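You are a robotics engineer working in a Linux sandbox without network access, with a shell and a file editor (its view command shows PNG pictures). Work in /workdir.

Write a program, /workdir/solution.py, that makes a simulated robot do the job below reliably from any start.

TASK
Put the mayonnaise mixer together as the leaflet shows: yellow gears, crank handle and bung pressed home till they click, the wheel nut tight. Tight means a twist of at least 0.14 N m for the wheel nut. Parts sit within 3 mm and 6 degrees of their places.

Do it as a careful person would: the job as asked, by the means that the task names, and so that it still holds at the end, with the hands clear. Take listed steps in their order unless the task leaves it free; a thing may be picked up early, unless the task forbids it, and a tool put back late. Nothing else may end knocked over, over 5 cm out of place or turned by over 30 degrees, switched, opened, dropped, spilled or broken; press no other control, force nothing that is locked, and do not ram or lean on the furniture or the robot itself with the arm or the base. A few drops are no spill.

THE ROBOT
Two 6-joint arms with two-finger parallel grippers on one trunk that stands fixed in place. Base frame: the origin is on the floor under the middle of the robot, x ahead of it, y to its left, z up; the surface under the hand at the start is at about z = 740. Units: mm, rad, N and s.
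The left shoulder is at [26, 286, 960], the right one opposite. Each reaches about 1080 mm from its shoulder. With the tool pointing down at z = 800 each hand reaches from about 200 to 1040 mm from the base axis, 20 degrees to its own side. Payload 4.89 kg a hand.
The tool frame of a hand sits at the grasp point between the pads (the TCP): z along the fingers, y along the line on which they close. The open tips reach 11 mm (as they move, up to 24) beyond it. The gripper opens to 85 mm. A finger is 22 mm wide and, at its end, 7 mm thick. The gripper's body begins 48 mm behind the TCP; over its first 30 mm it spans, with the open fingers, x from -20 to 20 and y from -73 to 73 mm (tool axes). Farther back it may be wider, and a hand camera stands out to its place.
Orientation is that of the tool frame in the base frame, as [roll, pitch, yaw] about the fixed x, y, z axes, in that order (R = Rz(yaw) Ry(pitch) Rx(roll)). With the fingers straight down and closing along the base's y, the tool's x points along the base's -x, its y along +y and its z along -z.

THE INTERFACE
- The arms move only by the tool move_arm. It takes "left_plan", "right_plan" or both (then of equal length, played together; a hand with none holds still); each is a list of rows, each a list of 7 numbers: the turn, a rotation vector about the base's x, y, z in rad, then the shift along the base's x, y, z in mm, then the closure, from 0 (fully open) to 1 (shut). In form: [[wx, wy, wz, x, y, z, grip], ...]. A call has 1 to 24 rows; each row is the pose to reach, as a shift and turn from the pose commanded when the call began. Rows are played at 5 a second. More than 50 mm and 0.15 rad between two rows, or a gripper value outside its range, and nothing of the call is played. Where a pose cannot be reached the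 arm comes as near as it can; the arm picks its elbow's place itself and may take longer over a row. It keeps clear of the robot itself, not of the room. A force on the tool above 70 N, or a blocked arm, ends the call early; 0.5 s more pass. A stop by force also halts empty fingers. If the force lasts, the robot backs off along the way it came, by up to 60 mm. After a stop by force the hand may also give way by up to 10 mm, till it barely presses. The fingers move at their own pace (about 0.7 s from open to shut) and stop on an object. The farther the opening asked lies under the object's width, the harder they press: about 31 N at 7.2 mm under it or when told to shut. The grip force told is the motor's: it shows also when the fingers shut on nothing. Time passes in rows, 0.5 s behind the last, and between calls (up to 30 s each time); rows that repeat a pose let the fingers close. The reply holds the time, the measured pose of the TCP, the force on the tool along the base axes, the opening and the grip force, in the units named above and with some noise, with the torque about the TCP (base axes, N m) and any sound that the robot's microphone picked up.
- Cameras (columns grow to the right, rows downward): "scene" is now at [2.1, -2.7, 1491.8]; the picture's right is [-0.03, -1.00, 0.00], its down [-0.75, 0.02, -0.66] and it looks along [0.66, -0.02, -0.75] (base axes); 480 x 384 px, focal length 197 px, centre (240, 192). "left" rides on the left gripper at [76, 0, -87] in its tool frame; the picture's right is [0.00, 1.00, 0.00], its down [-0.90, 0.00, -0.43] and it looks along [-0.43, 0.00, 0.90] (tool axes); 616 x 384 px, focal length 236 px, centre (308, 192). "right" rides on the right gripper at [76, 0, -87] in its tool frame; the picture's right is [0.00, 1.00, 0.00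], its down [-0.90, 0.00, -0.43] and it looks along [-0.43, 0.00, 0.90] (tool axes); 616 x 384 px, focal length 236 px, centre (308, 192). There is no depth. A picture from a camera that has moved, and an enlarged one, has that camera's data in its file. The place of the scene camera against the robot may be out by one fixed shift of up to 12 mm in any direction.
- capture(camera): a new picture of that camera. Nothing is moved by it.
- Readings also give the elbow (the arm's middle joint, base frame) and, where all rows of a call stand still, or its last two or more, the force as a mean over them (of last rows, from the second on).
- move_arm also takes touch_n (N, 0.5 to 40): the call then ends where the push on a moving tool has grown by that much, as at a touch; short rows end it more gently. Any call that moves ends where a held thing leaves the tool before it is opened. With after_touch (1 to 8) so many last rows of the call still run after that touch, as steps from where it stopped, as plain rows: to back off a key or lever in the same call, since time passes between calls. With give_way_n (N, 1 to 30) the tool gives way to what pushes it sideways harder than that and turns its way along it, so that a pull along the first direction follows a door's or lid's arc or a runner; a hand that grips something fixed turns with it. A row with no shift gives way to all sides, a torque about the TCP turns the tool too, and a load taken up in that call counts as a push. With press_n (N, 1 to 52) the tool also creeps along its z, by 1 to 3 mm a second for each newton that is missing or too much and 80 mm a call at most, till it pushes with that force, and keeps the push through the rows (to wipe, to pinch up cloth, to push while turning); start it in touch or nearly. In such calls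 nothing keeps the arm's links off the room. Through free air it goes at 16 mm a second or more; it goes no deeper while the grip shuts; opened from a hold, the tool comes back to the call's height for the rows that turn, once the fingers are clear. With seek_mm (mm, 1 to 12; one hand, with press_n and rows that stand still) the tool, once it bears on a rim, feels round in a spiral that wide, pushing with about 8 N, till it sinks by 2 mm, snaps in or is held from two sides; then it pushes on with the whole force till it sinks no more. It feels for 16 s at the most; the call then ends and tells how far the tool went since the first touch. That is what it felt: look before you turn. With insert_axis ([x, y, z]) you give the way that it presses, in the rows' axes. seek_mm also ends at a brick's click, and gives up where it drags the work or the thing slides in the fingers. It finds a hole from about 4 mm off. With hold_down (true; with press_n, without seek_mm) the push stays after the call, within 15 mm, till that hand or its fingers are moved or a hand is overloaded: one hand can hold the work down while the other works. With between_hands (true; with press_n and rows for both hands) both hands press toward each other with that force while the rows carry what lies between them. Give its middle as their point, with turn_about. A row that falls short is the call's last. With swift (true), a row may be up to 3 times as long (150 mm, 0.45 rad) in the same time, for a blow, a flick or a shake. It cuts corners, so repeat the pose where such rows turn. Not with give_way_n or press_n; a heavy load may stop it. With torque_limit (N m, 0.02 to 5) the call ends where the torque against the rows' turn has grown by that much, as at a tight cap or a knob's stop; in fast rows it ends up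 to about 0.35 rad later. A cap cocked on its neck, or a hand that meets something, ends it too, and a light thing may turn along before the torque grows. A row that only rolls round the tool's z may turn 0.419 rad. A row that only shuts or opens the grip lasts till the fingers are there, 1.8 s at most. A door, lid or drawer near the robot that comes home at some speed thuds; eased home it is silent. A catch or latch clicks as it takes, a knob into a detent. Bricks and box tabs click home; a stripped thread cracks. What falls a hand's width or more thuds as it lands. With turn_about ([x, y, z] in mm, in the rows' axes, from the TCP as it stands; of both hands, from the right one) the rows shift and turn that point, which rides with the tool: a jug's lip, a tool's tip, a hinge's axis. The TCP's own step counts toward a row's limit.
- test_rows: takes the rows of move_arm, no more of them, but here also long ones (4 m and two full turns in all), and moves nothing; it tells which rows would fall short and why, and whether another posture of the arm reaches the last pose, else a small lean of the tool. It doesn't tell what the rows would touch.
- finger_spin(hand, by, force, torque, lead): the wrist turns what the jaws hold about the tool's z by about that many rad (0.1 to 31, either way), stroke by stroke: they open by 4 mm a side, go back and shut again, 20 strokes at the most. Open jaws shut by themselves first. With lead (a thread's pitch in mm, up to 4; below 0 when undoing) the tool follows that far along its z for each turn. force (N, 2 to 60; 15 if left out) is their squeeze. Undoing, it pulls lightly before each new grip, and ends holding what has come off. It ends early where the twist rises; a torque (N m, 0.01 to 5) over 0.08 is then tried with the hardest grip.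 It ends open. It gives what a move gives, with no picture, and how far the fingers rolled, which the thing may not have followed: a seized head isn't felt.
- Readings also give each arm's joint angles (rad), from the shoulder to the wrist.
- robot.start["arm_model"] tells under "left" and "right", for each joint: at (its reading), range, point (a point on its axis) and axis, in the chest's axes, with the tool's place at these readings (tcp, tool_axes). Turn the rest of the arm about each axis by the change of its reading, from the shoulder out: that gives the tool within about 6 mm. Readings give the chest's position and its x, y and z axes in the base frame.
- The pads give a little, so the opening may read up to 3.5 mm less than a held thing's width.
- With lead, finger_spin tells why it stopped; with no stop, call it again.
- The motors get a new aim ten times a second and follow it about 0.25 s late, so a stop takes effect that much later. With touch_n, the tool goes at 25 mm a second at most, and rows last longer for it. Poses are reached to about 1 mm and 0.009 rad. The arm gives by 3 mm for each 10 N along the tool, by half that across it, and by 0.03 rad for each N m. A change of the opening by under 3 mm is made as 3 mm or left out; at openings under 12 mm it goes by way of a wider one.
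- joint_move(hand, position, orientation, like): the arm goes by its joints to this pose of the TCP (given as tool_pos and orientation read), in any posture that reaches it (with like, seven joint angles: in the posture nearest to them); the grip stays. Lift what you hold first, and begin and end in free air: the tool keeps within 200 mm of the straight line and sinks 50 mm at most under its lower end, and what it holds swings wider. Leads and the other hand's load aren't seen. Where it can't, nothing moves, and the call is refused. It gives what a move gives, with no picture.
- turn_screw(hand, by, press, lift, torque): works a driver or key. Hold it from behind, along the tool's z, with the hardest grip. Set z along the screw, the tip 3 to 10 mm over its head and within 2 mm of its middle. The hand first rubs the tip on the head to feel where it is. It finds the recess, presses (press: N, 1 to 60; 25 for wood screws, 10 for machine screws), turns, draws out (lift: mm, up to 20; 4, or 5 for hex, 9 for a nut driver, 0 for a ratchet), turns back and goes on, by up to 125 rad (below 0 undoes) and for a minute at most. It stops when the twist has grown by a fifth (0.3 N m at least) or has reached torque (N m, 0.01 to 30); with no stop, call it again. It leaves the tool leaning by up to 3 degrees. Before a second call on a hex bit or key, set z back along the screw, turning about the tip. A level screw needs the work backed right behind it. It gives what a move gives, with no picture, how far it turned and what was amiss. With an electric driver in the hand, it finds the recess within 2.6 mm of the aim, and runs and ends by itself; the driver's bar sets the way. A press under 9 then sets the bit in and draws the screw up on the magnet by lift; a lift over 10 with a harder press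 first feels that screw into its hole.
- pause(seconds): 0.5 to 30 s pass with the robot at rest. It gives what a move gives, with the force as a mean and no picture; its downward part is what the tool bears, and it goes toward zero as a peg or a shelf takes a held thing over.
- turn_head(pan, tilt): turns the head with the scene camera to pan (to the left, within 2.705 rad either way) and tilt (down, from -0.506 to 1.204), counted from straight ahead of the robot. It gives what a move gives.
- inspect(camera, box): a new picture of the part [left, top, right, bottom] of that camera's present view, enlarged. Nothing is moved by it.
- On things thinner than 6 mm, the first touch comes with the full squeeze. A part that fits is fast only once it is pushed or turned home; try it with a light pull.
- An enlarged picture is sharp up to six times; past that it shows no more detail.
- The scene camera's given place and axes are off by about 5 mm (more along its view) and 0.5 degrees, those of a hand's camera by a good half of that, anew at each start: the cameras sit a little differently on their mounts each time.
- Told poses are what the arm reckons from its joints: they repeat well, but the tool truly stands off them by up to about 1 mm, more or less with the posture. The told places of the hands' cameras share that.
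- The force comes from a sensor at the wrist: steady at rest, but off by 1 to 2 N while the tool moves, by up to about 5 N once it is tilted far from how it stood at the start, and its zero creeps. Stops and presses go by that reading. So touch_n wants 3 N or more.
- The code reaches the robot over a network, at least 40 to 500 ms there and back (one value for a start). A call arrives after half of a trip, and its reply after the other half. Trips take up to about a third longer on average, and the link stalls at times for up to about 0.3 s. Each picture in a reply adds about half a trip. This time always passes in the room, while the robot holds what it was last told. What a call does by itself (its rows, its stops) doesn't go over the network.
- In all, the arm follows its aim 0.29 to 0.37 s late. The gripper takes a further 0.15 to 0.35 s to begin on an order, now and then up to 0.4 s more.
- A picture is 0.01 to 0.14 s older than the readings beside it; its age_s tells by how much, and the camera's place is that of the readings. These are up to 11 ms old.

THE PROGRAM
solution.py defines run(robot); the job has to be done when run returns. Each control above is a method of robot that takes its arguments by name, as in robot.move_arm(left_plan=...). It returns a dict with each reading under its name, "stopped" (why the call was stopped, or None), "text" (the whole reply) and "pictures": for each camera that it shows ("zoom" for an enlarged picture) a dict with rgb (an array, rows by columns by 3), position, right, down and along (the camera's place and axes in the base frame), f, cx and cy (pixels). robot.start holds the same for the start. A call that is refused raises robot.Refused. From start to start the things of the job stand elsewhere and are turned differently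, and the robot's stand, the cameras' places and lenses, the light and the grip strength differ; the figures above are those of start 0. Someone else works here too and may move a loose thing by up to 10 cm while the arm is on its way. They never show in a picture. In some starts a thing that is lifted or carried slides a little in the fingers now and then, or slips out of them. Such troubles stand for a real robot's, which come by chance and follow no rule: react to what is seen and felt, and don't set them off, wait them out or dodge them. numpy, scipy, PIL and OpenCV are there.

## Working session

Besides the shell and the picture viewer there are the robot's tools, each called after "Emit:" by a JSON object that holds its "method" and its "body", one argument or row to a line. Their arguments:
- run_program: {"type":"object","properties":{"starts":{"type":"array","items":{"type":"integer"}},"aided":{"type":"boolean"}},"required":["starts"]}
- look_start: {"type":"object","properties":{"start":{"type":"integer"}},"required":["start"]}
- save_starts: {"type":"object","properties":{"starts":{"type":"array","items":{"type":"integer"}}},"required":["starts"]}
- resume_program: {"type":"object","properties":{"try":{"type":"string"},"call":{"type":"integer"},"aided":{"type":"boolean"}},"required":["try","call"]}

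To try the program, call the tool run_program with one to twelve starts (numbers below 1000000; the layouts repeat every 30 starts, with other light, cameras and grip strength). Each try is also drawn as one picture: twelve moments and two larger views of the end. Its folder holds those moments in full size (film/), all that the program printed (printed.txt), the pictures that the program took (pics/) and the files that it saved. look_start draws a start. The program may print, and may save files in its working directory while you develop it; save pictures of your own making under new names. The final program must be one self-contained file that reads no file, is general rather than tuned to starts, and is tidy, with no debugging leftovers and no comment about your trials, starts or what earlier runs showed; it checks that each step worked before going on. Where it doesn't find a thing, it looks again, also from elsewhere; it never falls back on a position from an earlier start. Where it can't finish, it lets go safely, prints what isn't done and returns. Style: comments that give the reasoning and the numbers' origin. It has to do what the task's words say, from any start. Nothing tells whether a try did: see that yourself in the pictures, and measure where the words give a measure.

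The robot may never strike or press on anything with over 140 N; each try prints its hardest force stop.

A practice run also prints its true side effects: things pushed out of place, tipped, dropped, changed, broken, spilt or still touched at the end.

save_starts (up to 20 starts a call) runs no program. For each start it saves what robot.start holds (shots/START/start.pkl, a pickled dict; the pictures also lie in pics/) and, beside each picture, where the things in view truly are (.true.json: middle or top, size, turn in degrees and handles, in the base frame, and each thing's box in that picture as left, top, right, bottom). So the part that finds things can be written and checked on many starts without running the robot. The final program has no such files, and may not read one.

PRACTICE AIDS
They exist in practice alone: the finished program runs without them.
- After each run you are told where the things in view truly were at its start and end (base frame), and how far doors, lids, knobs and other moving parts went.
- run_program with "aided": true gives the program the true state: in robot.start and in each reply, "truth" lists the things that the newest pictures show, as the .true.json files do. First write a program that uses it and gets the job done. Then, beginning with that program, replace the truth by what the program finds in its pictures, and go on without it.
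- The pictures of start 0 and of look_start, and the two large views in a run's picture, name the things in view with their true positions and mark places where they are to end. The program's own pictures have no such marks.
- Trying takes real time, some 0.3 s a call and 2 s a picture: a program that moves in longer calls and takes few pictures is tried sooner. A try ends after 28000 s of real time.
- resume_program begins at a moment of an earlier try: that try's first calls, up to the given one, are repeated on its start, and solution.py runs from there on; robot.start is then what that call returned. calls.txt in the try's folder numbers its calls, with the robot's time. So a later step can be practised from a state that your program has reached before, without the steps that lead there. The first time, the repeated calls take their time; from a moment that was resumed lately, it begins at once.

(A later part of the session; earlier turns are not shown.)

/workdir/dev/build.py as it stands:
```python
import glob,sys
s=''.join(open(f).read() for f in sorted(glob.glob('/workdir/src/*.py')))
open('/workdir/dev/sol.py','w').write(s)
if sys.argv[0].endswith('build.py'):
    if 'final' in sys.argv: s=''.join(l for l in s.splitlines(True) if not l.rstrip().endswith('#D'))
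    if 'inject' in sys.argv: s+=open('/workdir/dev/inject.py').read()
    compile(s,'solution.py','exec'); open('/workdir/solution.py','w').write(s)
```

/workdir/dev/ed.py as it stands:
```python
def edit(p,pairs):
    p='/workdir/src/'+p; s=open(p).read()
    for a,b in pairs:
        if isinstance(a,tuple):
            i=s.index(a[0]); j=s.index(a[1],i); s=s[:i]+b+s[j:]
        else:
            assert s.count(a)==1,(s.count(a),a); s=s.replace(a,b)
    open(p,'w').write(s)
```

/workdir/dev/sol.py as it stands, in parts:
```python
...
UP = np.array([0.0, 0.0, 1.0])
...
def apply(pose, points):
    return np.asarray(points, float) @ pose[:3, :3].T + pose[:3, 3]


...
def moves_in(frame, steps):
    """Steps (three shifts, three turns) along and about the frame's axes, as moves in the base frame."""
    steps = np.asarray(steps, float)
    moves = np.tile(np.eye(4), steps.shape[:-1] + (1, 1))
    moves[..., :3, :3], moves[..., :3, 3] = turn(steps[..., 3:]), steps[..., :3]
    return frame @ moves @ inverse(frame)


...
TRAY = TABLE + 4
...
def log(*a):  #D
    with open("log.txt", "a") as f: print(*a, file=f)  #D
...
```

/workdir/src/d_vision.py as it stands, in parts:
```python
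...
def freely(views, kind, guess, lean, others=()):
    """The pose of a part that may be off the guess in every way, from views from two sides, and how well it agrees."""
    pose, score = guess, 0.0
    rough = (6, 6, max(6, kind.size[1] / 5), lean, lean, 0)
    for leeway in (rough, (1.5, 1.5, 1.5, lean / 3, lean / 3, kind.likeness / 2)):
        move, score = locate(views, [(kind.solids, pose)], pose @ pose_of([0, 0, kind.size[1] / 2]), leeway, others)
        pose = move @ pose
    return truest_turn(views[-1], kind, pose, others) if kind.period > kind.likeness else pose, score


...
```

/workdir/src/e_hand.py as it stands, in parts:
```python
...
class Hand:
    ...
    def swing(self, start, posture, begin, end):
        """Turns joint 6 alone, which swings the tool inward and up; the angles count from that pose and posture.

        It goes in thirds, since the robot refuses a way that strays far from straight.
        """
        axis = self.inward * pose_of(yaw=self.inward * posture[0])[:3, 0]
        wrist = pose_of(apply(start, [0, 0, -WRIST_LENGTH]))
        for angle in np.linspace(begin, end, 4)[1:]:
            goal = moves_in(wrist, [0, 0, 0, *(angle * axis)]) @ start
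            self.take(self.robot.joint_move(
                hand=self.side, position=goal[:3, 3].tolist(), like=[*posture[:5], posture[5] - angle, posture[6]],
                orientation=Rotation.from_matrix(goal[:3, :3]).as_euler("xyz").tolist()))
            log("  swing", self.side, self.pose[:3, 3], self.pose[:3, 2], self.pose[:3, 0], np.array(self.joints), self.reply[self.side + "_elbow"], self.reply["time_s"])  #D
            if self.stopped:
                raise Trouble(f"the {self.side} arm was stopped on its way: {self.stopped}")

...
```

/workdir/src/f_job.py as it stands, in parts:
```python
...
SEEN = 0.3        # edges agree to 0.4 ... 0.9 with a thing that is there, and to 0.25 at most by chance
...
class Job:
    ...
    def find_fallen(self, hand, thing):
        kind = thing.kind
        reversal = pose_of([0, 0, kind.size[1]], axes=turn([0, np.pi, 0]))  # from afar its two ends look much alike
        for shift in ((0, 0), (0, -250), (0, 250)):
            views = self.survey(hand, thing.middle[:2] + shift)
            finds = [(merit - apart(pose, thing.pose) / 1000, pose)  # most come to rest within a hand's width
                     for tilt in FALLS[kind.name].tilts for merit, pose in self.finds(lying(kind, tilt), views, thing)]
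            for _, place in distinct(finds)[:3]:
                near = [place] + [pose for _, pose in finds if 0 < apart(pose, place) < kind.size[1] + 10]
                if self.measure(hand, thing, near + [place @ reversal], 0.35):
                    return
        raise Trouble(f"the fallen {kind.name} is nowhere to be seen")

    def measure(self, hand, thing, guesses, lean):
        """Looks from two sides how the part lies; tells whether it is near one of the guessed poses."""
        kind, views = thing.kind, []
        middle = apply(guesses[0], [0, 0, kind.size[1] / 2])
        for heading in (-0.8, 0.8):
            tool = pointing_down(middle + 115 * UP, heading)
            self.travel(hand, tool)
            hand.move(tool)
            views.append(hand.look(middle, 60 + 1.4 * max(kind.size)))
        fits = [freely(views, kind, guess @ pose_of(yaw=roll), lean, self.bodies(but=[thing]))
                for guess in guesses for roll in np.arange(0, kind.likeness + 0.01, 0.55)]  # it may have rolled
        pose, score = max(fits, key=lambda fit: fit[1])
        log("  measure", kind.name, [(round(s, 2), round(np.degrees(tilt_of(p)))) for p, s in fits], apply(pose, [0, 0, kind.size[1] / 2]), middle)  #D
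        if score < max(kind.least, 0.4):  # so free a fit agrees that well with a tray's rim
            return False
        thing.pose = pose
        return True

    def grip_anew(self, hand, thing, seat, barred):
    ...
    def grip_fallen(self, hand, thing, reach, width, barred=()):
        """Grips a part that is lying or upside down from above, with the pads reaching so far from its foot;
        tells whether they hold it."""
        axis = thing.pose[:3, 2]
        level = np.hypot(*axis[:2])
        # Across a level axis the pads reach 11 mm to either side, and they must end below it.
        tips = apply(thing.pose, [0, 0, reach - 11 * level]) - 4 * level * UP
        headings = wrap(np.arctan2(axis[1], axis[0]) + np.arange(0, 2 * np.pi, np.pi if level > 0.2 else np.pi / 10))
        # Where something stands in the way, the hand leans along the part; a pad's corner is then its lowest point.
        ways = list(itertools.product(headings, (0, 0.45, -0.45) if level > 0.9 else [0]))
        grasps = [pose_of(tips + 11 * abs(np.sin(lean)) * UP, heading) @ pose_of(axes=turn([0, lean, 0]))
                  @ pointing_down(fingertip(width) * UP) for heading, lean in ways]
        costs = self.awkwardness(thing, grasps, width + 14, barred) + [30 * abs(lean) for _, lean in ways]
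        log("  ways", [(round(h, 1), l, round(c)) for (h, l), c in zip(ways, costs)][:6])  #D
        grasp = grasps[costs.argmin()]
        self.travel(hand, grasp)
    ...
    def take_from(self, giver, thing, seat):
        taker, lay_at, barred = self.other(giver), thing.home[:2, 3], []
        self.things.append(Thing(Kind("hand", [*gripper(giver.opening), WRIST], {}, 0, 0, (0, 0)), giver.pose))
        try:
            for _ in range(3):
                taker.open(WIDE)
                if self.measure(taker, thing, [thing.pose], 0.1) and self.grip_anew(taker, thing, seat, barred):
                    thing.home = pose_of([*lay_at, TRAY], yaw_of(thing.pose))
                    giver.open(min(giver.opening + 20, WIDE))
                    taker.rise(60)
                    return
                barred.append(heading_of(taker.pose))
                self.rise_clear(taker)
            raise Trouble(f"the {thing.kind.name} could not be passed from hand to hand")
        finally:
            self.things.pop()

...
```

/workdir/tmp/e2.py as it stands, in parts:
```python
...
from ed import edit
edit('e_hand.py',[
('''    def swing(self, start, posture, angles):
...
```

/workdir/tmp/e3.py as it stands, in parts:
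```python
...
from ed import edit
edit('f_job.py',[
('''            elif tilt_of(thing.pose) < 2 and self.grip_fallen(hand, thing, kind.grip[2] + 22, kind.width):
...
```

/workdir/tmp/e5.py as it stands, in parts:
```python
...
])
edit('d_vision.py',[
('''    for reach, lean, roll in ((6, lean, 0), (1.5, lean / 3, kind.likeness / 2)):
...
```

Emit:
{"method": "run_program", "body": {
  "starts": [151,152,153,155,156,157,158,159],
  "aided": true
}}

```text
start 151: the program ran to its end; ended at 1471 s after 701 calls; force stops 0; side effects: none; picture: runs/025_start151/film.png
truly, at the start (base frame, mm): mixer jar middle [722.0, -90.0, 786.0], turned 30.0 degrees; mixer beater middle [658.0, 387.0, 795.0], turned -99.0 degrees; mixer beater middle [642.0, 288.0, 795.0], turned -99.0 degrees; mixer lid middle [806.0, 303.0, 768.0], turned -99.0 degrees; crank wheel middle [690.0, -283.0, 755.0], turned -86.0 degrees; oil dripper middle [799.0, -265.0, 775.0], turned -86.0 degrees; dripper needle middle [804.0, -335.0, 784.0], turned -86.0 degrees; small gear middle [585.0, -290.0, 755.0], turned -86.0 degrees; small gear middle [592.0, -390.0, 755.0], turned -86.0 degrees; wheel nut middle [695.0, -363.0, 751.0], turned -86.0 degrees; crank handle middle [699.0, -423.0, 760.0], turned -86.0 degrees; lid bung middle [809.0, -405.0, 758.0], turned -86.0 degrees; gear tray middle [699.0, -342.0, 753.0], turned -86.0 degrees
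truly, at the end (base frame, mm): mixer jar middle [722.0, -90.0, 786.0], turned 30.0 degrees; mixer beater middle [692.0, -107.0, 807.0], turned -59.0 degrees; mixer beater middle [729.0, -86.0, 807.0], turned -61.0 degrees; mixer lid middle [722.0, -91.0, 850.0], turned 30.0 degrees; crank wheel middle [773.0, -61.0, 853.0], turned 32.0 degrees; oil dripper middle [660.0, -93.0, 859.0], turned 33.0 degrees; dripper needle middle [660.0, -93.0, 874.0], turned -86.0 degrees; small gear middle [692.0, -107.0, 854.0], turned -98.0 degrees; small gear middle [729.0, -86.0, 854.0], turned -60.0 degrees; wheel nut middle [773.0, -61.0, 871.0], turned -82.0 degrees; crank handle middle [792.0, -49.0, 870.0], turned -5.0 degrees; lid bung middle [688.0, -142.0, 844.0], turned 24.0 degrees; gear tray middle [699.0, -342.0, 753.0], turned -86.0 degrees; whisk tray middle [747.0, 312.0, 751.0], turned -99.0 degrees

start 152: the program ran to its end; ended at 1248 s after 520 calls; force stops 0; side effects: none; picture: runs/025_start152/film.png
truly, at the start (base frame, mm): mixer jar middle [721.0, -15.0, 786.0], turned -26.0 degrees; mixer beater middle [554.0, 378.0, 795.0], turned -91.0 degrees; mixer beater middle [552.0, 278.0, 795.0], turned -91.0 degrees; mixer lid middle [713.0, 314.0, 768.0], turned -91.0 degrees; crank wheel middle [636.0, -224.0, 755.0], turned -90.0 degrees; oil dripper middle [746.0, -213.0, 775.0], turned -90.0 degrees; dripper needle middle [746.0, -283.0, 784.0], turned -90.0 degrees; small gear middle [531.0, -224.0, 755.0], turned -90.0 degrees; small gear middle [531.0, -324.0, 755.0], turned -90.0 degrees; wheel nut middle [636.0, -304.0, 751.0], turned -90.0 degrees; crank handle middle [637.0, -364.0, 760.0], turned -90.0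 degrees; lid bung middle [747.0, -353.0, 758.0], turned -90.0 degrees; whisk tray middle [653.0, 315.0, 751.0], turned -91.0 degrees; gear tray middle [641.0, -284.0, 753.0], turned -90.0 degrees; mixer leaflet middle [948.0, -8.0, 873.0], turned -89.0 degrees
truly, at the end (base frame, mm): mixer jar middle [721.0, -14.0, 786.0], turned -26.0 degrees; mixer beater middle [690.0, 0.0, 807.0], turned -115.0 degrees; mixer beater middle [728.0, -18.0, 807.0], turned -117.0 degrees; mixer lid middle [721.0, -14.0, 850.0], turned -26.0 degrees; crank wheel middle [774.0, -40.0, 853.0], turned -24.0 degrees; oil dripper middle [683.0, 35.0, 859.0], turned -66.0 degrees; dripper needle middle [682.0, 35.0, 874.0], turned 140.0 degrees; small gear middle [728.0, -18.0, 854.0], turned -116.0 degrees; small gear middle [690.0, 0.0, 854.0], turned -77.0 degrees; wheel nut middle [774.0, -40.0, 871.0], turned -165.0 degrees; crank handle middle [795.0, -49.0, 870.0], turned -70.0 degrees; lid bung middle [659.0, -16.0, 844.0], turned -30.0 degrees; whisk tray middle [653.0, 315.0, 751.0], turned -91.0 degrees; gear tray middle [641.0, -284.0, 753.0], turned -90.0 degrees

start 153: the program ran to its end; ended at 295 s after 132 calls; force stops 0; side effects: none; picture: runs/025_start153/film.png
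truly, at the start (base frame, mm): mixer jar middle [633.0, -14.0, 786.0], turned 121.0 degrees; mixer beater middle [602.0, 386.0, 795.0], turned -91.0 degrees; mixer beater middle [600.0, 286.0, 795.0], turned -91.0 degrees; mixer lid middle [761.0, 323.0, 768.0], turned -91.0 degrees; crank wheel middle [646.0, -273.0, 755.0], turned -92.0 degrees; oil dripper middle [757.0, -267.0, 775.0], turned -92.0 degrees; dripper needle middle [755.0, -337.0, 784.0], turned -92.0 degrees; small gear middle [542.0, -270.0, 755.0], turned -92.0 degrees; small gear middle [538.0, -370.0, 755.0], turned -92.0 degrees; wheel nut middle [644.0, -353.0, 751.0], turned -92.0 degrees; crank handle middle [642.0, -413.0, 760.0], turned -92.0 degrees; lid bung middle [752.0, -407.0, 758.0], turned -92.0 degrees; whisk tray middle [701.0, 324.0, 751.0], turned -91.0 degrees; gear tray middle [650.0, -333.0, 753.0], turned -92.0 degrees
truly, at the end (base frame, mm): mixer jar middle [633.0, -14.0, 786.0], turned 121.0 degrees; mixer beater middle [590.0, 316.0, 757.0], turned 86.0 degrees; mixer beater middle [600.0, 286.0, 795.0], turned -91.0 degrees; mixer lid middle [761.0, 323.0, 768.0], turned -91.0 degrees; crank wheel middle [646.0, -273.0, 755.0], turned -92.0 degrees; oil dripper middle [757.0, -267.0, 775.0], turned -92.0 degrees; dripper needle middle [755.0, -337.0, 784.0], turned -92.0 degrees; small gear middle [542.0, -270.0, 755.0], turned -92.0 degrees; small gear middle [538.0, -370.0, 755.0], turned -92.0 degrees; wheel nut middle [644.0, -353.0, 751.0], turned -92.0 degrees; crank handle middle [642.0, -413.0, 760.0], turned -92.0 degrees; lid bung middle [752.0, -407.0, 758.0], turned -92.0 degrees; gear tray middle [650.0, -333.0, 753.0], turned -92.0 degrees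; whisk tray middle [701.0, 324.0, 751.0], turned -91.0 degrees
Stopped: the beater could not be passed from hand to hand. Not done: first beater, second beater, lid, first gear, second gear, crank wheel, wheel nut, crank handle, bung, dripper, needle.

start 155: the program ran to its end; ended at 1107 s after 563 calls; force stops 0; side effects: none; picture: runs/025_start155/film.png
truly, at the start (base frame, mm): mixer jar middle [719.0, 1.0, 786.0], turned -117.0 degrees; mixer beater middle [615.0, 358.0, 795.0], turned -90.0 degrees; mixer beater middle [615.0, 258.0, 795.0], turned -90.0 degrees; mixer lid middle [775.0, 299.0, 768.0], turned -90.0 degrees; crank wheel middle [710.0, -290.0, 755.0], turned -93.0 degrees; oil dripper middle [820.0, -287.0, 775.0], turned -93.0 degrees; dripper needle middle [816.0, -357.0, 784.0], turned -93.0 degrees; small gear middle [605.0, -284.0, 755.0], turned -93.0 degrees; small gear middle [599.0, -384.0, 755.0], turned -93.0 degrees; wheel nut middle [705.0, -370.0, 751.0], turned -93.0 degrees; crank handle middle [702.0, -430.0, 760.0], turned -93.0 degrees; lid bung middle [812.0, -426.0, 758.0], turned -93.0 degrees; whisk tray middle [715.0, 299.0, 751.0], turned -90.0 degrees; gear tray middle [711.0, -351.0, 753.0], turned -93.0 degrees
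truly, at the end (base frame, mm): mixer jar middle [719.0, 2.0, 786.0], turned -117.0 degrees; mixer beater middle [715.0, -6.0, 807.0], turned -29.0 degrees; mixer beater middle [734.0, 32.0, 807.0], turned -117.0 degrees; mixer lid middle [719.0, 2.0, 850.0], turned -117.0 degrees; crank wheel middle [693.0, -51.0, 853.0], turned -113.0 degrees; oil dripper middle [778.0, -371.0, 759.0], turned 28.0 degrees; dripper needle middle [816.0, -356.0, 784.0], turned -93.0 degrees; small gear middle [734.0, 32.0, 854.0], turned -92.0 degrees; small gear middle [715.0, -6.0, 854.0], turned -54.0 degrees; wheel nut middle [692.0, -51.0, 871.0], turned -70.0 degrees; crank handle middle [684.0, -72.0, 870.0], turned -70.0 degrees; lid bung middle [719.0, 64.0, 844.0], turned 174.0 degrees; gear tray middle [711.0, -350.0, 753.0], turned -93.0 degrees; whisk tray middle [715.0, 299.0, 751.0], turned -90.0 degrees
Stopped: the dripper would not stay in its place. Not done: dripper, needle.

start 156: the program ran to its end; ended at 390 s after 224 calls; force stops 0; side effects: none; picture: runs/025_start156/film.png
truly, at the start (base frame, mm): mixer jar middle [689.0, 69.0, 786.0], turned 56.0 degrees; mixer beater middle [556.0, 405.0, 795.0], turned -92.0 degrees; mixer beater middle [552.0, 305.0, 795.0], turned -92.0 degrees; mixer lid middle [714.0, 339.0, 768.0], turned -92.0 degrees; crank wheel middle [649.0, -223.0, 755.0], turned -90.0 degrees; oil dripper middle [759.0, -213.0, 775.0], turned -90.0 degrees; dripper needle middle [760.0, -283.0, 784.0], turned -90.0 degrees; small gear middle [544.0, -224.0, 755.0], turned -90.0 degrees; small gear middle [545.0, -324.0, 755.0], turned -90.0 degrees; wheel nut middle [650.0, -303.0, 751.0], turned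 -90.0 degrees; crank handle middle [650.0, -363.0, 760.0], turned -90.0 degrees; lid bung middle [760.0, -353.0, 758.0], turned -90.0 degrees; gear tray middle [655.0, -283.0, 753.0], turned -90.0 degrees; whisk tray middle [654.0, 341.0, 751.0], turned -92.0 degrees
truly, at the end (base frame, mm): mixer jar middle [689.0, 69.0, 786.0], turned 56.0 degrees; mixer beater middle [693.0, 75.0, 807.0], turned -36.0 degrees; mixer beater middle [670.0, 41.0, 807.0], turned -124.0 degrees; mixer lid middle [689.0, 69.0, 850.0], turned 56.0 degrees; crank wheel middle [649.0, -223.0, 755.0], turned -89.0 degrees; oil dripper middle [759.0, -213.0, 775.0], turned -90.0 degrees; dripper needle middle [760.0, -283.0, 784.0], turned -90.0 degrees; small gear middle [544.0, -224.0, 755.0], turned -90.0 degrees; small gear middle [694.0, -243.0, 758.0], turned -5.0 degrees; wheel nut middle [650.0, -303.0, 751.0], turned -90.0 degrees; crank handle middle [650.0, -363.0, 760.0], turned -90.0 degrees; lid bung middle [760.0, -353.0, 758.0], turned -90.0 degrees; whisk tray middle [654.0, 341.0, 751.0], turned -92.0 degrees; gear tray middle [655.0, -283.0, 753.0], turned -90.0 degrees
Stopped: it found no way there; nothing moved. Not done: first gear, second gear, crank wheel, wheel nut, crank handle, bung, dripper, needle.

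start 157: the program ran to its end; ended at 1307 s after 629 calls; force stops 0; side effects: none; picture: runs/025_start157/film.png
truly, at the start (base frame, mm): mixer jar middle [567.0, 58.0, 786.0], turned 155.0 degrees; mixer beater middle [485.0, 381.0, 795.0], turned -80.0 degrees; mixer beater middle [502.0, 283.0, 795.0], turned -80.0 degrees; mixer lid middle [653.0, 349.0, 768.0], turned -80.0 degrees; crank wheel middle [603.0, -222.0, 755.0], turned -92.0 degrees; oil dripper middle [713.0, -216.0, 775.0], turned -92.0 degrees; dripper needle middle [711.0, -286.0, 784.0], turned -92.0 degrees; small gear middle [498.0, -218.0, 755.0], turned -92.0 degrees; small gear middle [494.0, -318.0, 755.0], turned -92.0 degrees; wheel nut middle [600.0, -302.0, 751.0], turned -92.0 degrees; crank handle middle [598.0, -362.0, 760.0], turned -92.0 degrees; lid bung middle [708.0, -356.0, 758.0], turned -92.0 degrees; gear tray middle [606.0, -282.0, 753.0], turned -92.0 degrees; whisk tray middle [594.0, 339.0, 751.0], turned -80.0 degrees; mixer leaflet middle [893.0, -15.0, 873.0], turned -89.0 degrees
truly, at the end (base frame, mm): mixer jar middle [567.0, 59.0, 786.0], turned 155.0 degrees; mixer beater middle [598.0, 44.0, 807.0], turned -114.0 degrees; mixer beater middle [560.0, 62.0, 807.0], turned -116.0 degrees; mixer lid middle [567.0, 59.0, 850.0], turned 156.0 degrees; crank wheel middle [514.0, 83.0, 853.0], turned 155.0 degrees; oil dripper middle [606.0, 11.0, 859.0], turned -116.0 degrees; dripper needle middle [606.0, 11.0, 874.0], turned -159.0 degrees; small gear middle [560.0, 62.0, 854.0], turned -115.0 degrees; small gear middle [598.0, 44.0, 854.0], turned -102.0 degrees; wheel nut middle [513.0, 83.0, 871.0], turned 158.0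 degrees; crank handle middle [493.0, 93.0, 870.0], turned -156.0 degrees; lid bung middle [629.0, 61.0, 844.0], turned -91.0 degrees; whisk tray middle [594.0, 339.0, 751.0], turned -80.0 degrees; gear tray middle [606.0, -282.0, 753.0], turned -92.0 degrees

start 158: the program ran to its end; ended at 897 s after 448 calls; force stops 0; side effects: none; picture: runs/025_start158/film.png
truly, at the start (base frame, mm): mixer jar middle [643.0, 109.0, 786.0], turned -42.0 degrees; mixer beater middle [542.0, 496.0, 795.0], turned -92.0 degrees; mixer beater middle [538.0, 396.0, 795.0], turned -92.0 degrees; mixer lid middle [700.0, 430.0, 768.0], turned -92.0 degrees; crank wheel middle [593.0, -122.0, 755.0], turned -92.0 degrees; oil dripper middle [703.0, -116.0, 775.0], turned -92.0 degrees; dripper needle middle [701.0, -186.0, 784.0], turned -92.0 degrees; small gear middle [488.0, -118.0, 755.0], turned -92.0 degrees; small gear middle [484.0, -218.0, 755.0], turned -92.0 degrees; wheel nut middle [590.0, -202.0, 751.0], turned -92.0 degrees; crank handle middle [588.0, -262.0, 760.0], turned -92.0 degrees; lid bung middle [698.0, -256.0, 758.0], turned -92.0 degrees; gear tray middle [596.0, -182.0, 753.0], turned -92.0 degrees; whisk tray middle [640.0, 432.0, 751.0], turned -92.0 degrees
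truly, at the end (base frame, mm): mixer jar middle [643.0, 109.0, 786.0], turned -42.0 degrees; mixer beater middle [648.0, 104.0, 807.0], turned -133.0 degrees; mixer beater middle [618.0, 132.0, 807.0], turned -133.0 degrees; mixer lid middle [643.0, 109.0, 850.0], turned -42.0 degrees; crank wheel middle [687.0, 69.0, 853.0], turned -43.0 degrees; oil dripper middle [696.0, -130.0, 775.0], turned -94.0 degrees; dripper needle middle [691.0, -200.0, 784.0], turned -92.0 degrees; small gear middle [648.0, 104.0, 854.0], turned -131.0 degrees; small gear middle [618.0, 132.0, 854.0], turned -69.0 degrees; wheel nut middle [602.0, -222.0, 756.0], turned -79.0 degrees; crank handle middle [580.0, -293.0, 752.0], turned 167.0 degrees; lid bung middle [686.0, -269.0, 758.0], turned -84.0 degrees; whisk tray middle [640.0, 432.0, 751.0], turned -92.0 degrees; gear tray middle [586.0, -193.0, 753.0], turned -94.0 degrees
Stopped: the fallen wheel nut could not be gripped. Not done: wheel nut, crank handle, bung, dripper, needle.

start 159: the program ran to its end; ended at 1088 s after 548 calls; force stops 0; side effects: none; picture: runs/025_start159/film.png
truly, at the start (base frame, mm): mixer jar middle [585.0, 46.0, 786.0], turned 72.0 degrees; mixer beater middle [559.0, 477.0, 795.0], turned -85.0 degrees; mixer beater middle [567.0, 377.0, 795.0], turned -85.0 degrees; mixer lid middle [723.0, 430.0, 768.0], turned -85.0 degrees; crank wheel middle [623.0, -232.0, 755.0], turned -93.0 degrees; oil dripper middle [733.0, -228.0, 775.0], turned -93.0 degrees; dripper needle middle [729.0, -298.0, 784.0], turned -93.0 degrees; small gear middle [518.0, -226.0, 755.0], turned -93.0 degrees; small gear middle [512.0, -325.0, 755.0], turned -93.0 degrees;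 wheel nut middle [618.0, -312.0, 751.0], turned -93.0 degrees; crank handle middle [614.0, -372.0, 760.0], turned -93.0 degrees; lid bung middle [725.0, -368.0, 758.0], turned -93.0 degrees; gear tray middle [624.0, -292.0, 753.0], turned -93.0 degrees; whisk tray middle [664.0, 425.0, 751.0], turned -85.0 degrees; mixer leaflet middle [877.0, 64.0, 873.0], turned -89.0 degrees
truly, at the end (base frame, mm): mixer jar middle [585.0, 46.0, 786.0], turned 72.0 degrees; mixer beater middle [575.0, 14.0, 807.0], turned -108.0 degrees; mixer beater middle [587.0, 54.0, 807.0], turned -18.0 degrees; mixer lid middle [585.0, 47.0, 850.0], turned 72.0 degrees; crank wheel middle [603.0, 102.0, 853.0], turned 70.0 degrees; oil dripper middle [541.0, 2.0, 859.0], turned -111.0 degrees; dripper needle middle [541.0, 2.0, 874.0], turned 29.0 degrees; small gear middle [575.0, 14.0, 854.0], turned -82.0 degrees; small gear middle [587.0, 54.0, 854.0], turned -19.0 degrees; wheel nut middle [603.0, 103.0, 871.0], turned -40.0 degrees; crank handle middle [610.0, 124.0, 870.0], turned -55.0 degrees; lid bung middle [595.0, -14.0, 844.0], turned 179.0 degrees; whisk tray middle [664.0, 425.0, 751.0], turned -85.0 degrees; gear tray middle [624.0, -292.0, 753.0], turned -93.0 degrees
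```

```bash
cd /workdir; cat > dev/dl2.sh <<'E'
for r in "$@"; do echo == $r; awk '/INJECT|SLIPPED/{p=1} p{print} /result/{p=0}' runs/$r/log.txt | grep -E 'INJECT|measure|foot|BUMP|! |MISS|result|WIDTH|NOT|SLID|lay|pre |gripped|SLIPPED' | grep -v -E "snap|twist" | sed -E 's/measure ([a-z ]+) \[(.{0,45}).*\] (\[[^]]*\]) \[.*/measure \1 \2 \3/; s/stopped in row . \(.{4,5} hand\): //; s/; the commanded pose is now the measured one//' | cut -c1-135; done
E
bash dev/dl2.sh 025_start153 025_start155 025_start156 025_start158; grep swing runs/025_start156/log.txt | cut -c1-150
```

```text
== 025_start153
  INJECT drop first beater [567.75 398.07 859.03]
  SLIPPED [567.75 398.07 859.03]
  measure beater (0.52, 91), (0.52, 91), (0.5, 93), (0.29, 82) [589.68 316.36 757.28]
  BUMPED 1.4995339368600753
  foot 8.0 [548.8 319.  779.3] -0.07
  measure beater (0.38, 3), (0.38, 1), (0.27, 5) [ 403.17  -82.47 1243.24]
  measure beater (0.36, 3), (0.4, 1), (0.24, 6) [ 402.27  -81.08 1252.47]
  measure beater (0.37, 3), (0.34, 3), (0.29, 5) [ 403.99  -83.61 1240.26]
== 025_start155
  INJECT drop second gear [ 642.62 -372.65  925.87]
  SLIPPED [ 642.62 -372.65  925.87]
  pre 0.62 [0.18 0.12] 58.8 heading -0.02 off [-0.15  0.68 -0.84]
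  gripped 0.69 20.0 [-0.09  0.52 32.9 ] 29.8
  result yellow gear 0.68 [0.09 0.35 0.59] tilt 0.8 yaw -1.1 t 345.3
  INJECT drop wheel nut [ 721.74 -358.69  911.58]
    ! right  ['heard: thud'] [ 695.1 -358.4  922.8] 85.2 t 436.8
  SLIPPED [ 721.74 -358.69  911.58]
  measure wheel nut (0.39, 2), (0.24, 92), (0.27, 120), (0.44, 17 [ 675.06 -366.77  751.04]
  foot 23.2 [ 674.8 -366.7  777. ] -0.09
  measure wheel nut (0.68, 1) [ 400.02    0.06 1176.18]
  pre 0.68 [0.57 0.23] 55.0 heading 0.18 off [-1.04  0.28 -0.1 ]
  gripped 0.72 23.2 [ 0.14 -0.51 29.03] 29.9
  result wheel nut 0.63 [ 0.13  0.01 -1.04] tilt 0.8 yaw -0.0 t 732.6
  INJECT drop dripper [ 786.92 -251.52  860.25]
  SLIPPED [ 786.92 -251.52  860.25]
  measure dripper (0.84, 69), (0.83, 69), (0.26, 45), (0.31, 17 [ 777.12 -317.75  758.96]
  foot 18.0 [ 780.4 -316.7  776.7] 0.32
    ! right the held thing left the tool ['heard: thud'] [ 779.8 -316.7  958.7] 0.0 t 904.9
  SLIPPED [ 804.05 -308.85  929.82]
  measure dripper (0.77, 70), (0.29, 177), (0.1, 140) [ 791.2  -374.93  760.17]
  foot 14.0 [ 802.8 -396.2  778.9] -1.06
    ! right the held thing left the tool [] [ 802.9 -394.8  794.5] 0.0 t 959.3
  SLIPPED [ 805.53 -398.92  764.93]
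  measure dripper (0.79, 69), (0.79, 69), (0.3, 177), (0.11, 13 [ 790.51 -371.01  759.21]
  foot 10.8 [ 803.9 -391.2  780.4] -1.04
  BUMPED 12.046018082409432
  measure dripper (0.8, 69), (0.26, 58), (0.24, 56), (0.32, 179 [ 780.81 -375.62  759.21]
  BUMPED 33.02992474260702
  foot 42.8 [ 763.3 -359.4  785.4] -0.73
    ! right the held thing left the tool [] [ 763.1 -359.4  810.3] 30.8 t 1102.5
  SLIPPED [ 802.3  -394.85  773.12]
== 025_start156
  INJECT drop first gear [ 641.78 -287.89  926.75]
    ! right  ['heard: thud'] [ 608.  -288.2  927.8] 85.3 t 303.3
  SLIPPED [ 641.78 -287.89  926.75]
  measure yellow gear (0.6, 135), (0.1, 57) [ 693.64 -243.21  757.67]
  foot 46.4 [ 694.6 -236.6  782.9] 1.43
== 025_start158
  INJECT drop first gear [ 585.73 -253.78  923.7 ]
    ! right  ['heard: thud'] [ 552.8 -253.5  927.7] 85.2 t 330.0
  SLIPPED [ 585.73 -253.78  923.7 ]
  measure yellow gear (0.66, 0), (0.23, 137), (0.21, 119), (0.11, 1 [ 513.25 -177.07  754.84]
  pre 0.64 [0.4  0.42] 60.1 heading 0.01 off [-0.73  1.14 -0.18]
  gripped 0.66 19.5 [-0.01  0.01 33.25] 40.0
  result yellow gear 0.66 [-0.35 -0.27  0.14] tilt 0.9 yaw -1.1 t 420.1
  INJECT drop wheel nut [ 623.7  -214.66  911.49]
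    ! right  ['heard: thud'] [ 597.5 -214.7  923.5] 85.2 t 546.4
  SLIPPED [ 623.7  -214.66  911.49]
  measure wheel nut (0.32, 17), (0.29, 87), (0.24, 169), (0.24, 1 [ 613.04 -205.94  745.34]
  measure wheel nut (0.55, 105), (0.2, 23), (0.51, 79) [ 591.13 -281.26  753.67]
  BUMPED 13.655536629766175
  BUMPED 5.8371541510622365
  measure wheel nut (0.62, 76), (0.26, 14), (0.51, 107), (0.23, 1 [ 599.6  -275.01  754.97]
  foot 0.0 [ 611.7 -276.4  777.9] -0.08
  BUMPED 12.036451002537206
  measure wheel nut (0.56, 77), (0.28, 15), (0.27, 169), (0.13, 1 [ 584.39 -281.52  756.03]
  foot 0.0 [ 597.7 -283.3  781.7] -0.16
  BUMPED 11.004547331148729
  measure wheel nut (0.53, 175), (0.53, 10), (0.3, 98), (0.24, 93 [ 686.72 -270.55  758.2 ]
  pre 0.32 [-2.89 -0.87] -45.2 heading 1.14 off [2.44 2.24 0.07]
  measure wheel nut (0.54, 0), (0.32, 99), (0.53, 175), (0.54, 17 [ 686.1  -269.19  752.43]
  foot 17.2 [ 685.5 -269.1  779.5] -2.25
  swing right [ 424.4   -4.2 1030.4] [-0.18  0.69 -0.71] [-0.19  0.68  0.71] [0.27 0.03 0.   2.03 2.08 0.78 1.58] [70.0, -410.0, 1384.9] 365.8
```

```bash
cd /workdir; cat > tmp/e4.py <<'E'
import sys; sys.path.insert(0,'/workdir/dev')
from ed import edit
edit('e_hand.py',[
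('''        It goes in thirds, since the robot refuses a way that strays far from straight.
''','''        It goes in thirds, since the robot refuses a way that strays far from straight, and it never
        halts with that joint within 0.08 rad of zero, where joints 5 and 7 line up.
'''),
('''        for angle in np.linspace(begin, end, 4)[1:]:
            goal = moves_in(wrist, [0, 0, 0, *(angle * axis)]) @ start
''','''        for bend in posture[5] - np.linspace(begin, end, 4)[1:]:
            bend = float(np.copysign(max(abs(bend), 0.08), bend))
            goal = moves_in(wrist, [0, 0, 0, *((posture[5] - bend) * axis)]) @ start
'''),
("like=[*posture[:5], posture[5] - angle, posture[6]]","like=[*posture[:5], bend, posture[6]]"),
])
edit('d_vision.py',[
("rough = (6, 6, max(6, kind.size[1] / 5), lean, lean, 0)","rough = (6, 6, max(6, 0.6 * lean * kind.size[1]), lean, lean, 0)"),
])
edit('f_job.py',[
("if self.measure(hand, thing, near + [place @ reversal], 0.35):",
 "# So free a fit agrees to nearly 0.4 with a tray's rim.\n                if self.measure(hand, thing, near + [place @ reversal], 0.35, max(kind.least, 0.4)):"),
("def measure(self, hand, thing, guesses, lean):","def measure(self, hand, thing, guesses, lean, least):"),
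("""        if score < max(kind.least, 0.4):  # so free a fit agrees that well with a tray's rim
            return False
        thing.pose = pose
        return True
""","""        if score >= least:
            thing.pose = pose
        return score >= least
"""),
("if self.measure(taker, thing, [thing.pose], 0.1) and","if self.measure(taker, thing, [thing.pose], 0.1, SEEN) and"),
("""        # Across a level axis the pads reach 11 mm to either side, and they must end below it.
        tips = apply(thing.pose, [0, 0, reach - 11 * level]) - 4 * level * UP
""","""        # Across a level axis the pads reach 11 mm to either side, and they must end well below it.
        tips = apply(thing.pose, [0, 0, reach - 11 * level])
        tips[2] -= level * np.clip(tips[2] - TRAY - 1.5, 4, 8)
"""),
])
E
python tmp/e4.py; python dev/build.py inject
```

```text
(no output)
```

Emit:
{"method": "run_program", "body": {
  "starts": [153,155,156,160,161,162],
  "aided": true
}}

```text
start 153: the program ran to its end; ended at 610 s after 189 calls; force stops 0; side effects: none; picture: runs/026_start153/film.png
truly, at the start (base frame, mm): mixer jar middle [633.0, -14.0, 786.0], turned 121.0 degrees; mixer beater middle [602.0, 386.0, 795.0], turned -91.0 degrees; mixer beater middle [600.0, 286.0, 795.0], turned -91.0 degrees; mixer lid middle [761.0, 323.0, 768.0], turned -91.0 degrees; crank wheel middle [646.0, -273.0, 755.0], turned -92.0 degrees; oil dripper middle [757.0, -267.0, 775.0], turned -92.0 degrees; dripper needle middle [755.0, -337.0, 784.0], turned -92.0 degrees; small gear middle [542.0, -270.0, 755.0], turned -92.0 degrees; small gear middle [538.0, -370.0, 755.0], turned -92.0 degrees; wheel nut middle [644.0, -353.0, 751.0], turned -92.0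 degrees; crank handle middle [642.0, -413.0, 760.0], turned -92.0 degrees; lid bung middle [752.0, -407.0, 758.0], turned -92.0 degrees; whisk tray middle [701.0, 324.0, 751.0], turned -91.0 degrees; gear tray middle [650.0, -333.0, 753.0], turned -92.0 degrees
truly, at the end (base frame, mm): mixer jar middle [633.0, -14.0, 786.0], turned 121.0 degrees; mixer beater middle [610.0, 342.0, 757.0], turned 36.0 degrees; mixer beater middle [600.0, 286.0, 795.0], turned -92.0 degrees; mixer lid middle [761.0, 323.0, 768.0], turned -91.0 degrees; crank wheel middle [646.0, -273.0, 755.0], turned -92.0 degrees; oil dripper middle [757.0, -267.0, 775.0], turned -92.0 degrees; dripper needle middle [755.0, -337.0, 784.0], turned -92.0 degrees; small gear middle [542.0, -270.0, 755.0], turned -92.0 degrees; small gear middle [538.0, -370.0, 755.0], turned -92.0 degrees; wheel nut middle [644.0, -353.0, 751.0], turned -92.0 degrees; crank handle middle [642.0, -413.0, 760.0], turned -92.0 degrees; lid bung middle [752.0, -407.0, 758.0], turned -92.0 degrees; gear tray middle [650.0, -333.0, 753.0], turned -92.0 degrees; whisk tray middle [701.0, 324.0, 751.0], turned -91.0 degrees
Stopped: the fallen beater could not be gripped. Not done: first beater, second beater, lid, first gear, second gear, crank wheel, wheel nut, crank handle, bung, dripper, needle.

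start 155: the program ran to its end; ended at 1019 s after 522 calls; force stops 1, the hardest at 78 N; side effects: none; picture: runs/026_start155/film.png
truly, at the start (base frame, mm): mixer jar middle [719.0, 1.0, 786.0], turned -117.0 degrees; mixer beater middle [615.0, 358.0, 795.0], turned -90.0 degrees; mixer beater middle [615.0, 258.0, 795.0], turned -90.0 degrees; mixer lid middle [775.0, 299.0, 768.0], turned -90.0 degrees; crank wheel middle [710.0, -290.0, 755.0], turned -93.0 degrees; oil dripper middle [820.0, -287.0, 775.0], turned -93.0 degrees; dripper needle middle [816.0, -357.0, 784.0], turned -93.0 degrees; small gear middle [605.0, -284.0, 755.0], turned -93.0 degrees; small gear middle [599.0, -384.0, 755.0], turned -93.0 degrees; wheel nut middle [705.0, -370.0, 751.0], turned -93.0 degrees; crank handle middle [702.0, -430.0, 760.0], turned -93.0 degrees; lid bung middle [812.0, -426.0, 758.0], turned -93.0 degrees; whisk tray middle [715.0, 299.0, 751.0], turned -90.0 degrees; gear tray middle [711.0, -351.0, 753.0], turned -93.0 degrees
truly, at the end (base frame, mm): mixer jar middle [719.0, 1.0, 786.0], turned -117.0 degrees; mixer beater middle [734.0, 32.0, 807.0], turned -117.0 degrees; mixer beater middle [715.0, -6.0, 807.0], turned -27.0 degrees; mixer lid middle [719.0, 1.0, 850.0], turned -117.0 degrees; crank wheel middle [693.0, -51.0, 853.0], turned -116.0 degrees; oil dripper middle [787.0, -202.0, 755.0], turned -36.0 degrees; dripper needle middle [816.0, -356.0, 784.0], turned -93.0 degrees; small gear middle [734.0, 32.0, 854.0], turned -92.0 degrees; small gear middle [715.0, -6.0, 854.0], turned -54.0 degrees; wheel nut middle [692.0, -51.0, 871.0], turned 178.0 degrees; crank handle middle [683.0, -72.0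, 870.0], turned -70.0 degrees; lid bung middle [719.0, 63.0, 844.0], turned 174.0 degrees; gear tray middle [711.0, -351.0, 753.0], turned -93.0 degrees
Stopped: the dripper could not be passed from hand to hand. Not done: dripper, needle.

start 156: the program ran to its end; ended at 1006 s after 483 calls; force stops 0; side effects: none; picture: runs/026_start156/film.png
truly, at the start (base frame, mm): mixer jar middle [689.0, 69.0, 786.0], turned 56.0 degrees; mixer beater middle [556.0, 405.0, 795.0], turned -92.0 degrees; mixer beater middle [552.0, 305.0, 795.0], turned -92.0 degrees; mixer lid middle [714.0, 339.0, 768.0], turned -92.0 degrees; crank wheel middle [649.0, -223.0, 755.0], turned -90.0 degrees; oil dripper middle [759.0, -213.0, 775.0], turned -90.0 degrees; dripper needle middle [760.0, -283.0, 784.0], turned -90.0 degrees; small gear middle [544.0, -224.0, 755.0], turned -90.0 degrees; small gear middle [545.0, -324.0, 755.0], turned -90.0 degrees; wheel nut middle [650.0, -303.0, 751.0], turned -90.0 degrees; crank handle middle [650.0, -363.0, 760.0], turned -90.0 degrees; lid bung middle [760.0, -353.0, 758.0], turned -90.0 degrees; gear tray middle [655.0, -283.0, 753.0], turned -90.0 degrees; whisk tray middle [654.0, 341.0, 751.0], turned -92.0 degrees
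truly, at the end (base frame, mm): mixer jar middle [689.0, 69.0, 786.0], turned 56.0 degrees; mixer beater middle [715.0, 108.0, 810.0], turned -37.0 degrees; mixer beater middle [691.0, 73.0, 811.0], turned -126.0 degrees; mixer lid middle [708.0, 98.0, 855.0], turned 56.0 degrees; crank wheel middle [741.0, 147.0, 862.0], turned 60.0 degrees; oil dripper middle [759.0, -213.0, 775.0], turned -90.0 degrees; dripper needle middle [760.0, -283.0, 784.0], turned -90.0 degrees; small gear middle [713.0, 105.0, 856.0], turned -37.0 degrees; small gear middle [689.0, 71.0, 857.0], turned -100.0 degrees; wheel nut middle [740.0, 146.0, 880.0], turned -1.0 degrees; crank handle middle [650.0, -363.0, 760.0], turned -90.0 degrees; lid bung middle [760.0, -353.0, 758.0], turned -90.0 degrees; whisk tray middle [654.0, 341.0, 751.0], turned -92.0 degrees; gear tray middle [655.0, -283.0, 753.0], turned -90.0 degrees
Stopped: the fallen wheel nut is nowhere to be seen. Not done: wheel nut, crank handle, bung, dripper, needle.

start 160: the program ran to its end; ended at 1119 s after 529 calls; force stops 0; side effects: none; picture: runs/026_start160/film.png
truly, at the start (base frame, mm): mixer jar middle [615.0, -2.0, 786.0], turned -118.0 degrees; mixer beater middle [488.0, 434.0, 795.0], turned -84.0 degrees; mixer beater middle [498.0, 334.0, 795.0], turned -84.0 degrees; mixer lid middle [653.0, 390.0, 768.0], turned -84.0 degrees; crank wheel middle [605.0, -184.0, 755.0], turned -90.0 degrees; oil dripper middle [715.0, -173.0, 775.0], turned -89.0 degrees; dripper needle middle [716.0, -243.0, 784.0], turned -90.0 degrees; small gear middle [500.0, -185.0, 755.0], turned -90.0 degrees; small gear middle [501.0, -285.0, 755.0], turned -90.0 degrees; wheel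 nut middle [606.0, -264.0, 751.0], turned -90.0 degrees; crank handle middle [607.0, -324.0, 760.0], turned -90.0 degrees; lid bung middle [717.0, -313.0, 758.0], turned -90.0 degrees; gear tray middle [611.0, -244.0, 753.0], turned -90.0 degrees; whisk tray middle [593.0, 384.0, 751.0], turned -84.0 degrees; mixer leaflet middle [899.0, 74.0, 873.0], turned -89.0 degrees
truly, at the end (base frame, mm): mixer jar middle [616.0, -1.0, 786.0], turned -118.0 degrees; mixer beater middle [632.0, 29.0, 807.0], turned -119.0 degrees; mixer beater middle [612.0, -9.0, 807.0], turned -30.0 degrees; mixer lid middle [616.0, -1.0, 850.0], turned -118.0 degrees; crank wheel middle [588.0, -53.0, 853.0], turned -118.0 degrees; oil dripper middle [666.0, 35.0, 859.0], turned 91.0 degrees; dripper needle middle [666.0, 35.0, 874.0], turned -88.0 degrees; small gear middle [612.0, -9.0, 854.0], turned -29.0 degrees; small gear middle [632.0, 29.0, 854.0], turned -92.0 degrees; wheel nut middle [588.0, -53.0, 871.0], turned 26.0 degrees; crank handle middle [577.0, -73.0, 870.0], turned -62.0 degrees; lid bung middle [617.0, 61.0, 844.0], turned -122.0 degrees; whisk tray middle [593.0, 384.0, 751.0], turned -84.0 degrees; gear tray middle [611.0, -244.0, 753.0], turned -90.0 degrees

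start 161: the program ran to its end; ended at 1266 s after 627 calls; force stops 0; side effects: none; picture: runs/026_start161/film.png
truly, at the start (base frame, mm): mixer jar middle [695.0, 38.0, 786.0], turned -157.0 degrees; mixer beater middle [594.0, 399.0, 795.0], turned -94.0 degrees; mixer beater middle [588.0, 299.0, 795.0], turned -94.0 degrees; mixer lid middle [750.0, 329.0, 768.0], turned -94.0 degrees; crank wheel middle [721.0, -329.0, 755.0], turned -92.0 degrees; oil dripper middle [832.0, -323.0, 775.0], turned -92.0 degrees; dripper needle middle [829.0, -393.0, 784.0], turned -92.0 degrees; small gear middle [616.0, -325.0, 755.0], turned -92.0 degrees; small gear middle [613.0, -425.0, 755.0], turned -92.0 degrees; wheel nut middle [719.0, -409.0, 751.0], turned -92.0 degrees; crank handle middle [717.0, -469.0, 760.0], turned -92.0 degrees; lid bung middle [827.0, -463.0, 758.0], turned -92.0 degrees; whisk tray middle [690.0, 333.0, 751.0], turned -94.0 degrees; gear tray middle [724.0, -389.0, 753.0], turned -92.0 degrees
truly, at the end (base frame, mm): mixer jar middle [695.0, 38.0, 786.0], turned -157.0 degrees; mixer beater middle [726.0, 52.0, 807.0], turned -67.0 degrees; mixer beater middle [688.0, 35.0, 807.0], turned -68.0 degrees; mixer lid middle [695.0, 38.0, 850.0], turned -157.0 degrees; crank wheel middle [641.0, 15.0, 853.0], turned -160.0 degrees; oil dripper middle [756.0, 34.0, 859.0], turned -113.0 degrees; dripper needle middle [853.0, -376.0, 754.0], turned -90.0 degrees; small gear middle [726.0, 52.0, 854.0], turned -107.0 degrees; small gear middle [688.0, 35.0, 854.0], turned -65.0 degrees; wheel nut middle [641.0, 14.0, 871.0], turned -160.0 degrees; crank handle middle [619.0, 7.0, 870.0], turned -121.0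 degrees; lid bung middle [734.0, 85.0, 844.0], turned 24.0 degrees; whisk tray middle [690.0, 333.0, 751.0], turned -94.0 degrees; gear tray middle [724.0, -389.0, 753.0], turned -92.0 degrees
Stopped: the fallen needle is nowhere to be seen. Not done: needle.

start 162: the program ran to its end; ended at 316 s after 193 calls; force stops 0; side effects: none; picture: runs/026_start162/film.png
truly, at the start (base frame, mm): mixer jar middle [694.0, 20.0, 786.0], turned -172.0 degrees; mixer beater middle [562.0, 349.0, 795.0], turned -92.0 degrees; mixer beater middle [558.0, 249.0, 795.0], turned -92.0 degrees; mixer lid middle [719.0, 282.0, 768.0], turned -92.0 degrees; crank wheel middle [689.0, -231.0, 755.0], turned -92.0 degrees; oil dripper middle [799.0, -224.0, 775.0], turned -92.0 degrees; dripper needle middle [797.0, -294.0, 784.0], turned -92.0 degrees; small gear middle [584.0, -227.0, 755.0], turned -92.0 degrees; small gear middle [580.0, -327.0, 755.0], turned -92.0 degrees; wheel nut middle [686.0, -311.0, 751.0], turned -92.0 degrees; crank handle middle [684.0, -371.0, 760.0], turned -92.0 degrees; lid bung middle [794.0, -364.0, 758.0], turned -92.0 degrees; whisk tray middle [659.0, 285.0, 751.0], turned -92.0 degrees; gear tray middle [692.0, -291.0, 753.0], turned -92.0 degrees
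truly, at the end (base frame, mm): mixer jar middle [695.0, 20.0, 786.0], turned -172.0 degrees; mixer beater middle [728.0, 24.0, 807.0], turned -82.0 degrees; mixer beater middle [687.0, 19.0, 807.0], turned -81.0 degrees; mixer lid middle [694.0, 19.0, 850.0], turned -172.0 degrees; crank wheel middle [689.0, -231.0, 755.0], turned -92.0 degrees; oil dripper middle [799.0, -224.0, 775.0], turned -92.0 degrees; dripper needle middle [797.0, -294.0, 784.0], turned -92.0 degrees; small gear middle [584.0, -227.0, 755.0], turned -92.0 degrees; small gear middle [580.0, -327.0, 755.0], turned -92.0 degrees; wheel nut middle [686.0, -311.0, 751.0], turned -92.0 degrees; crank handle middle [684.0, -371.0, 760.0], turned -92.0 degrees; lid bung middle [794.0, -364.0, 758.0], turned -92.0 degrees; whisk tray middle [659.0, 285.0, 751.0], turned -92.0 degrees; gear tray middle [692.0, -291.0, 753.0], turned -92.0 degrees
Stopped: the needle is nowhere to be seen standing. Not done: first gear, second gear, crank wheel, wheel nut, crank handle, bung, dripper, needle.
```

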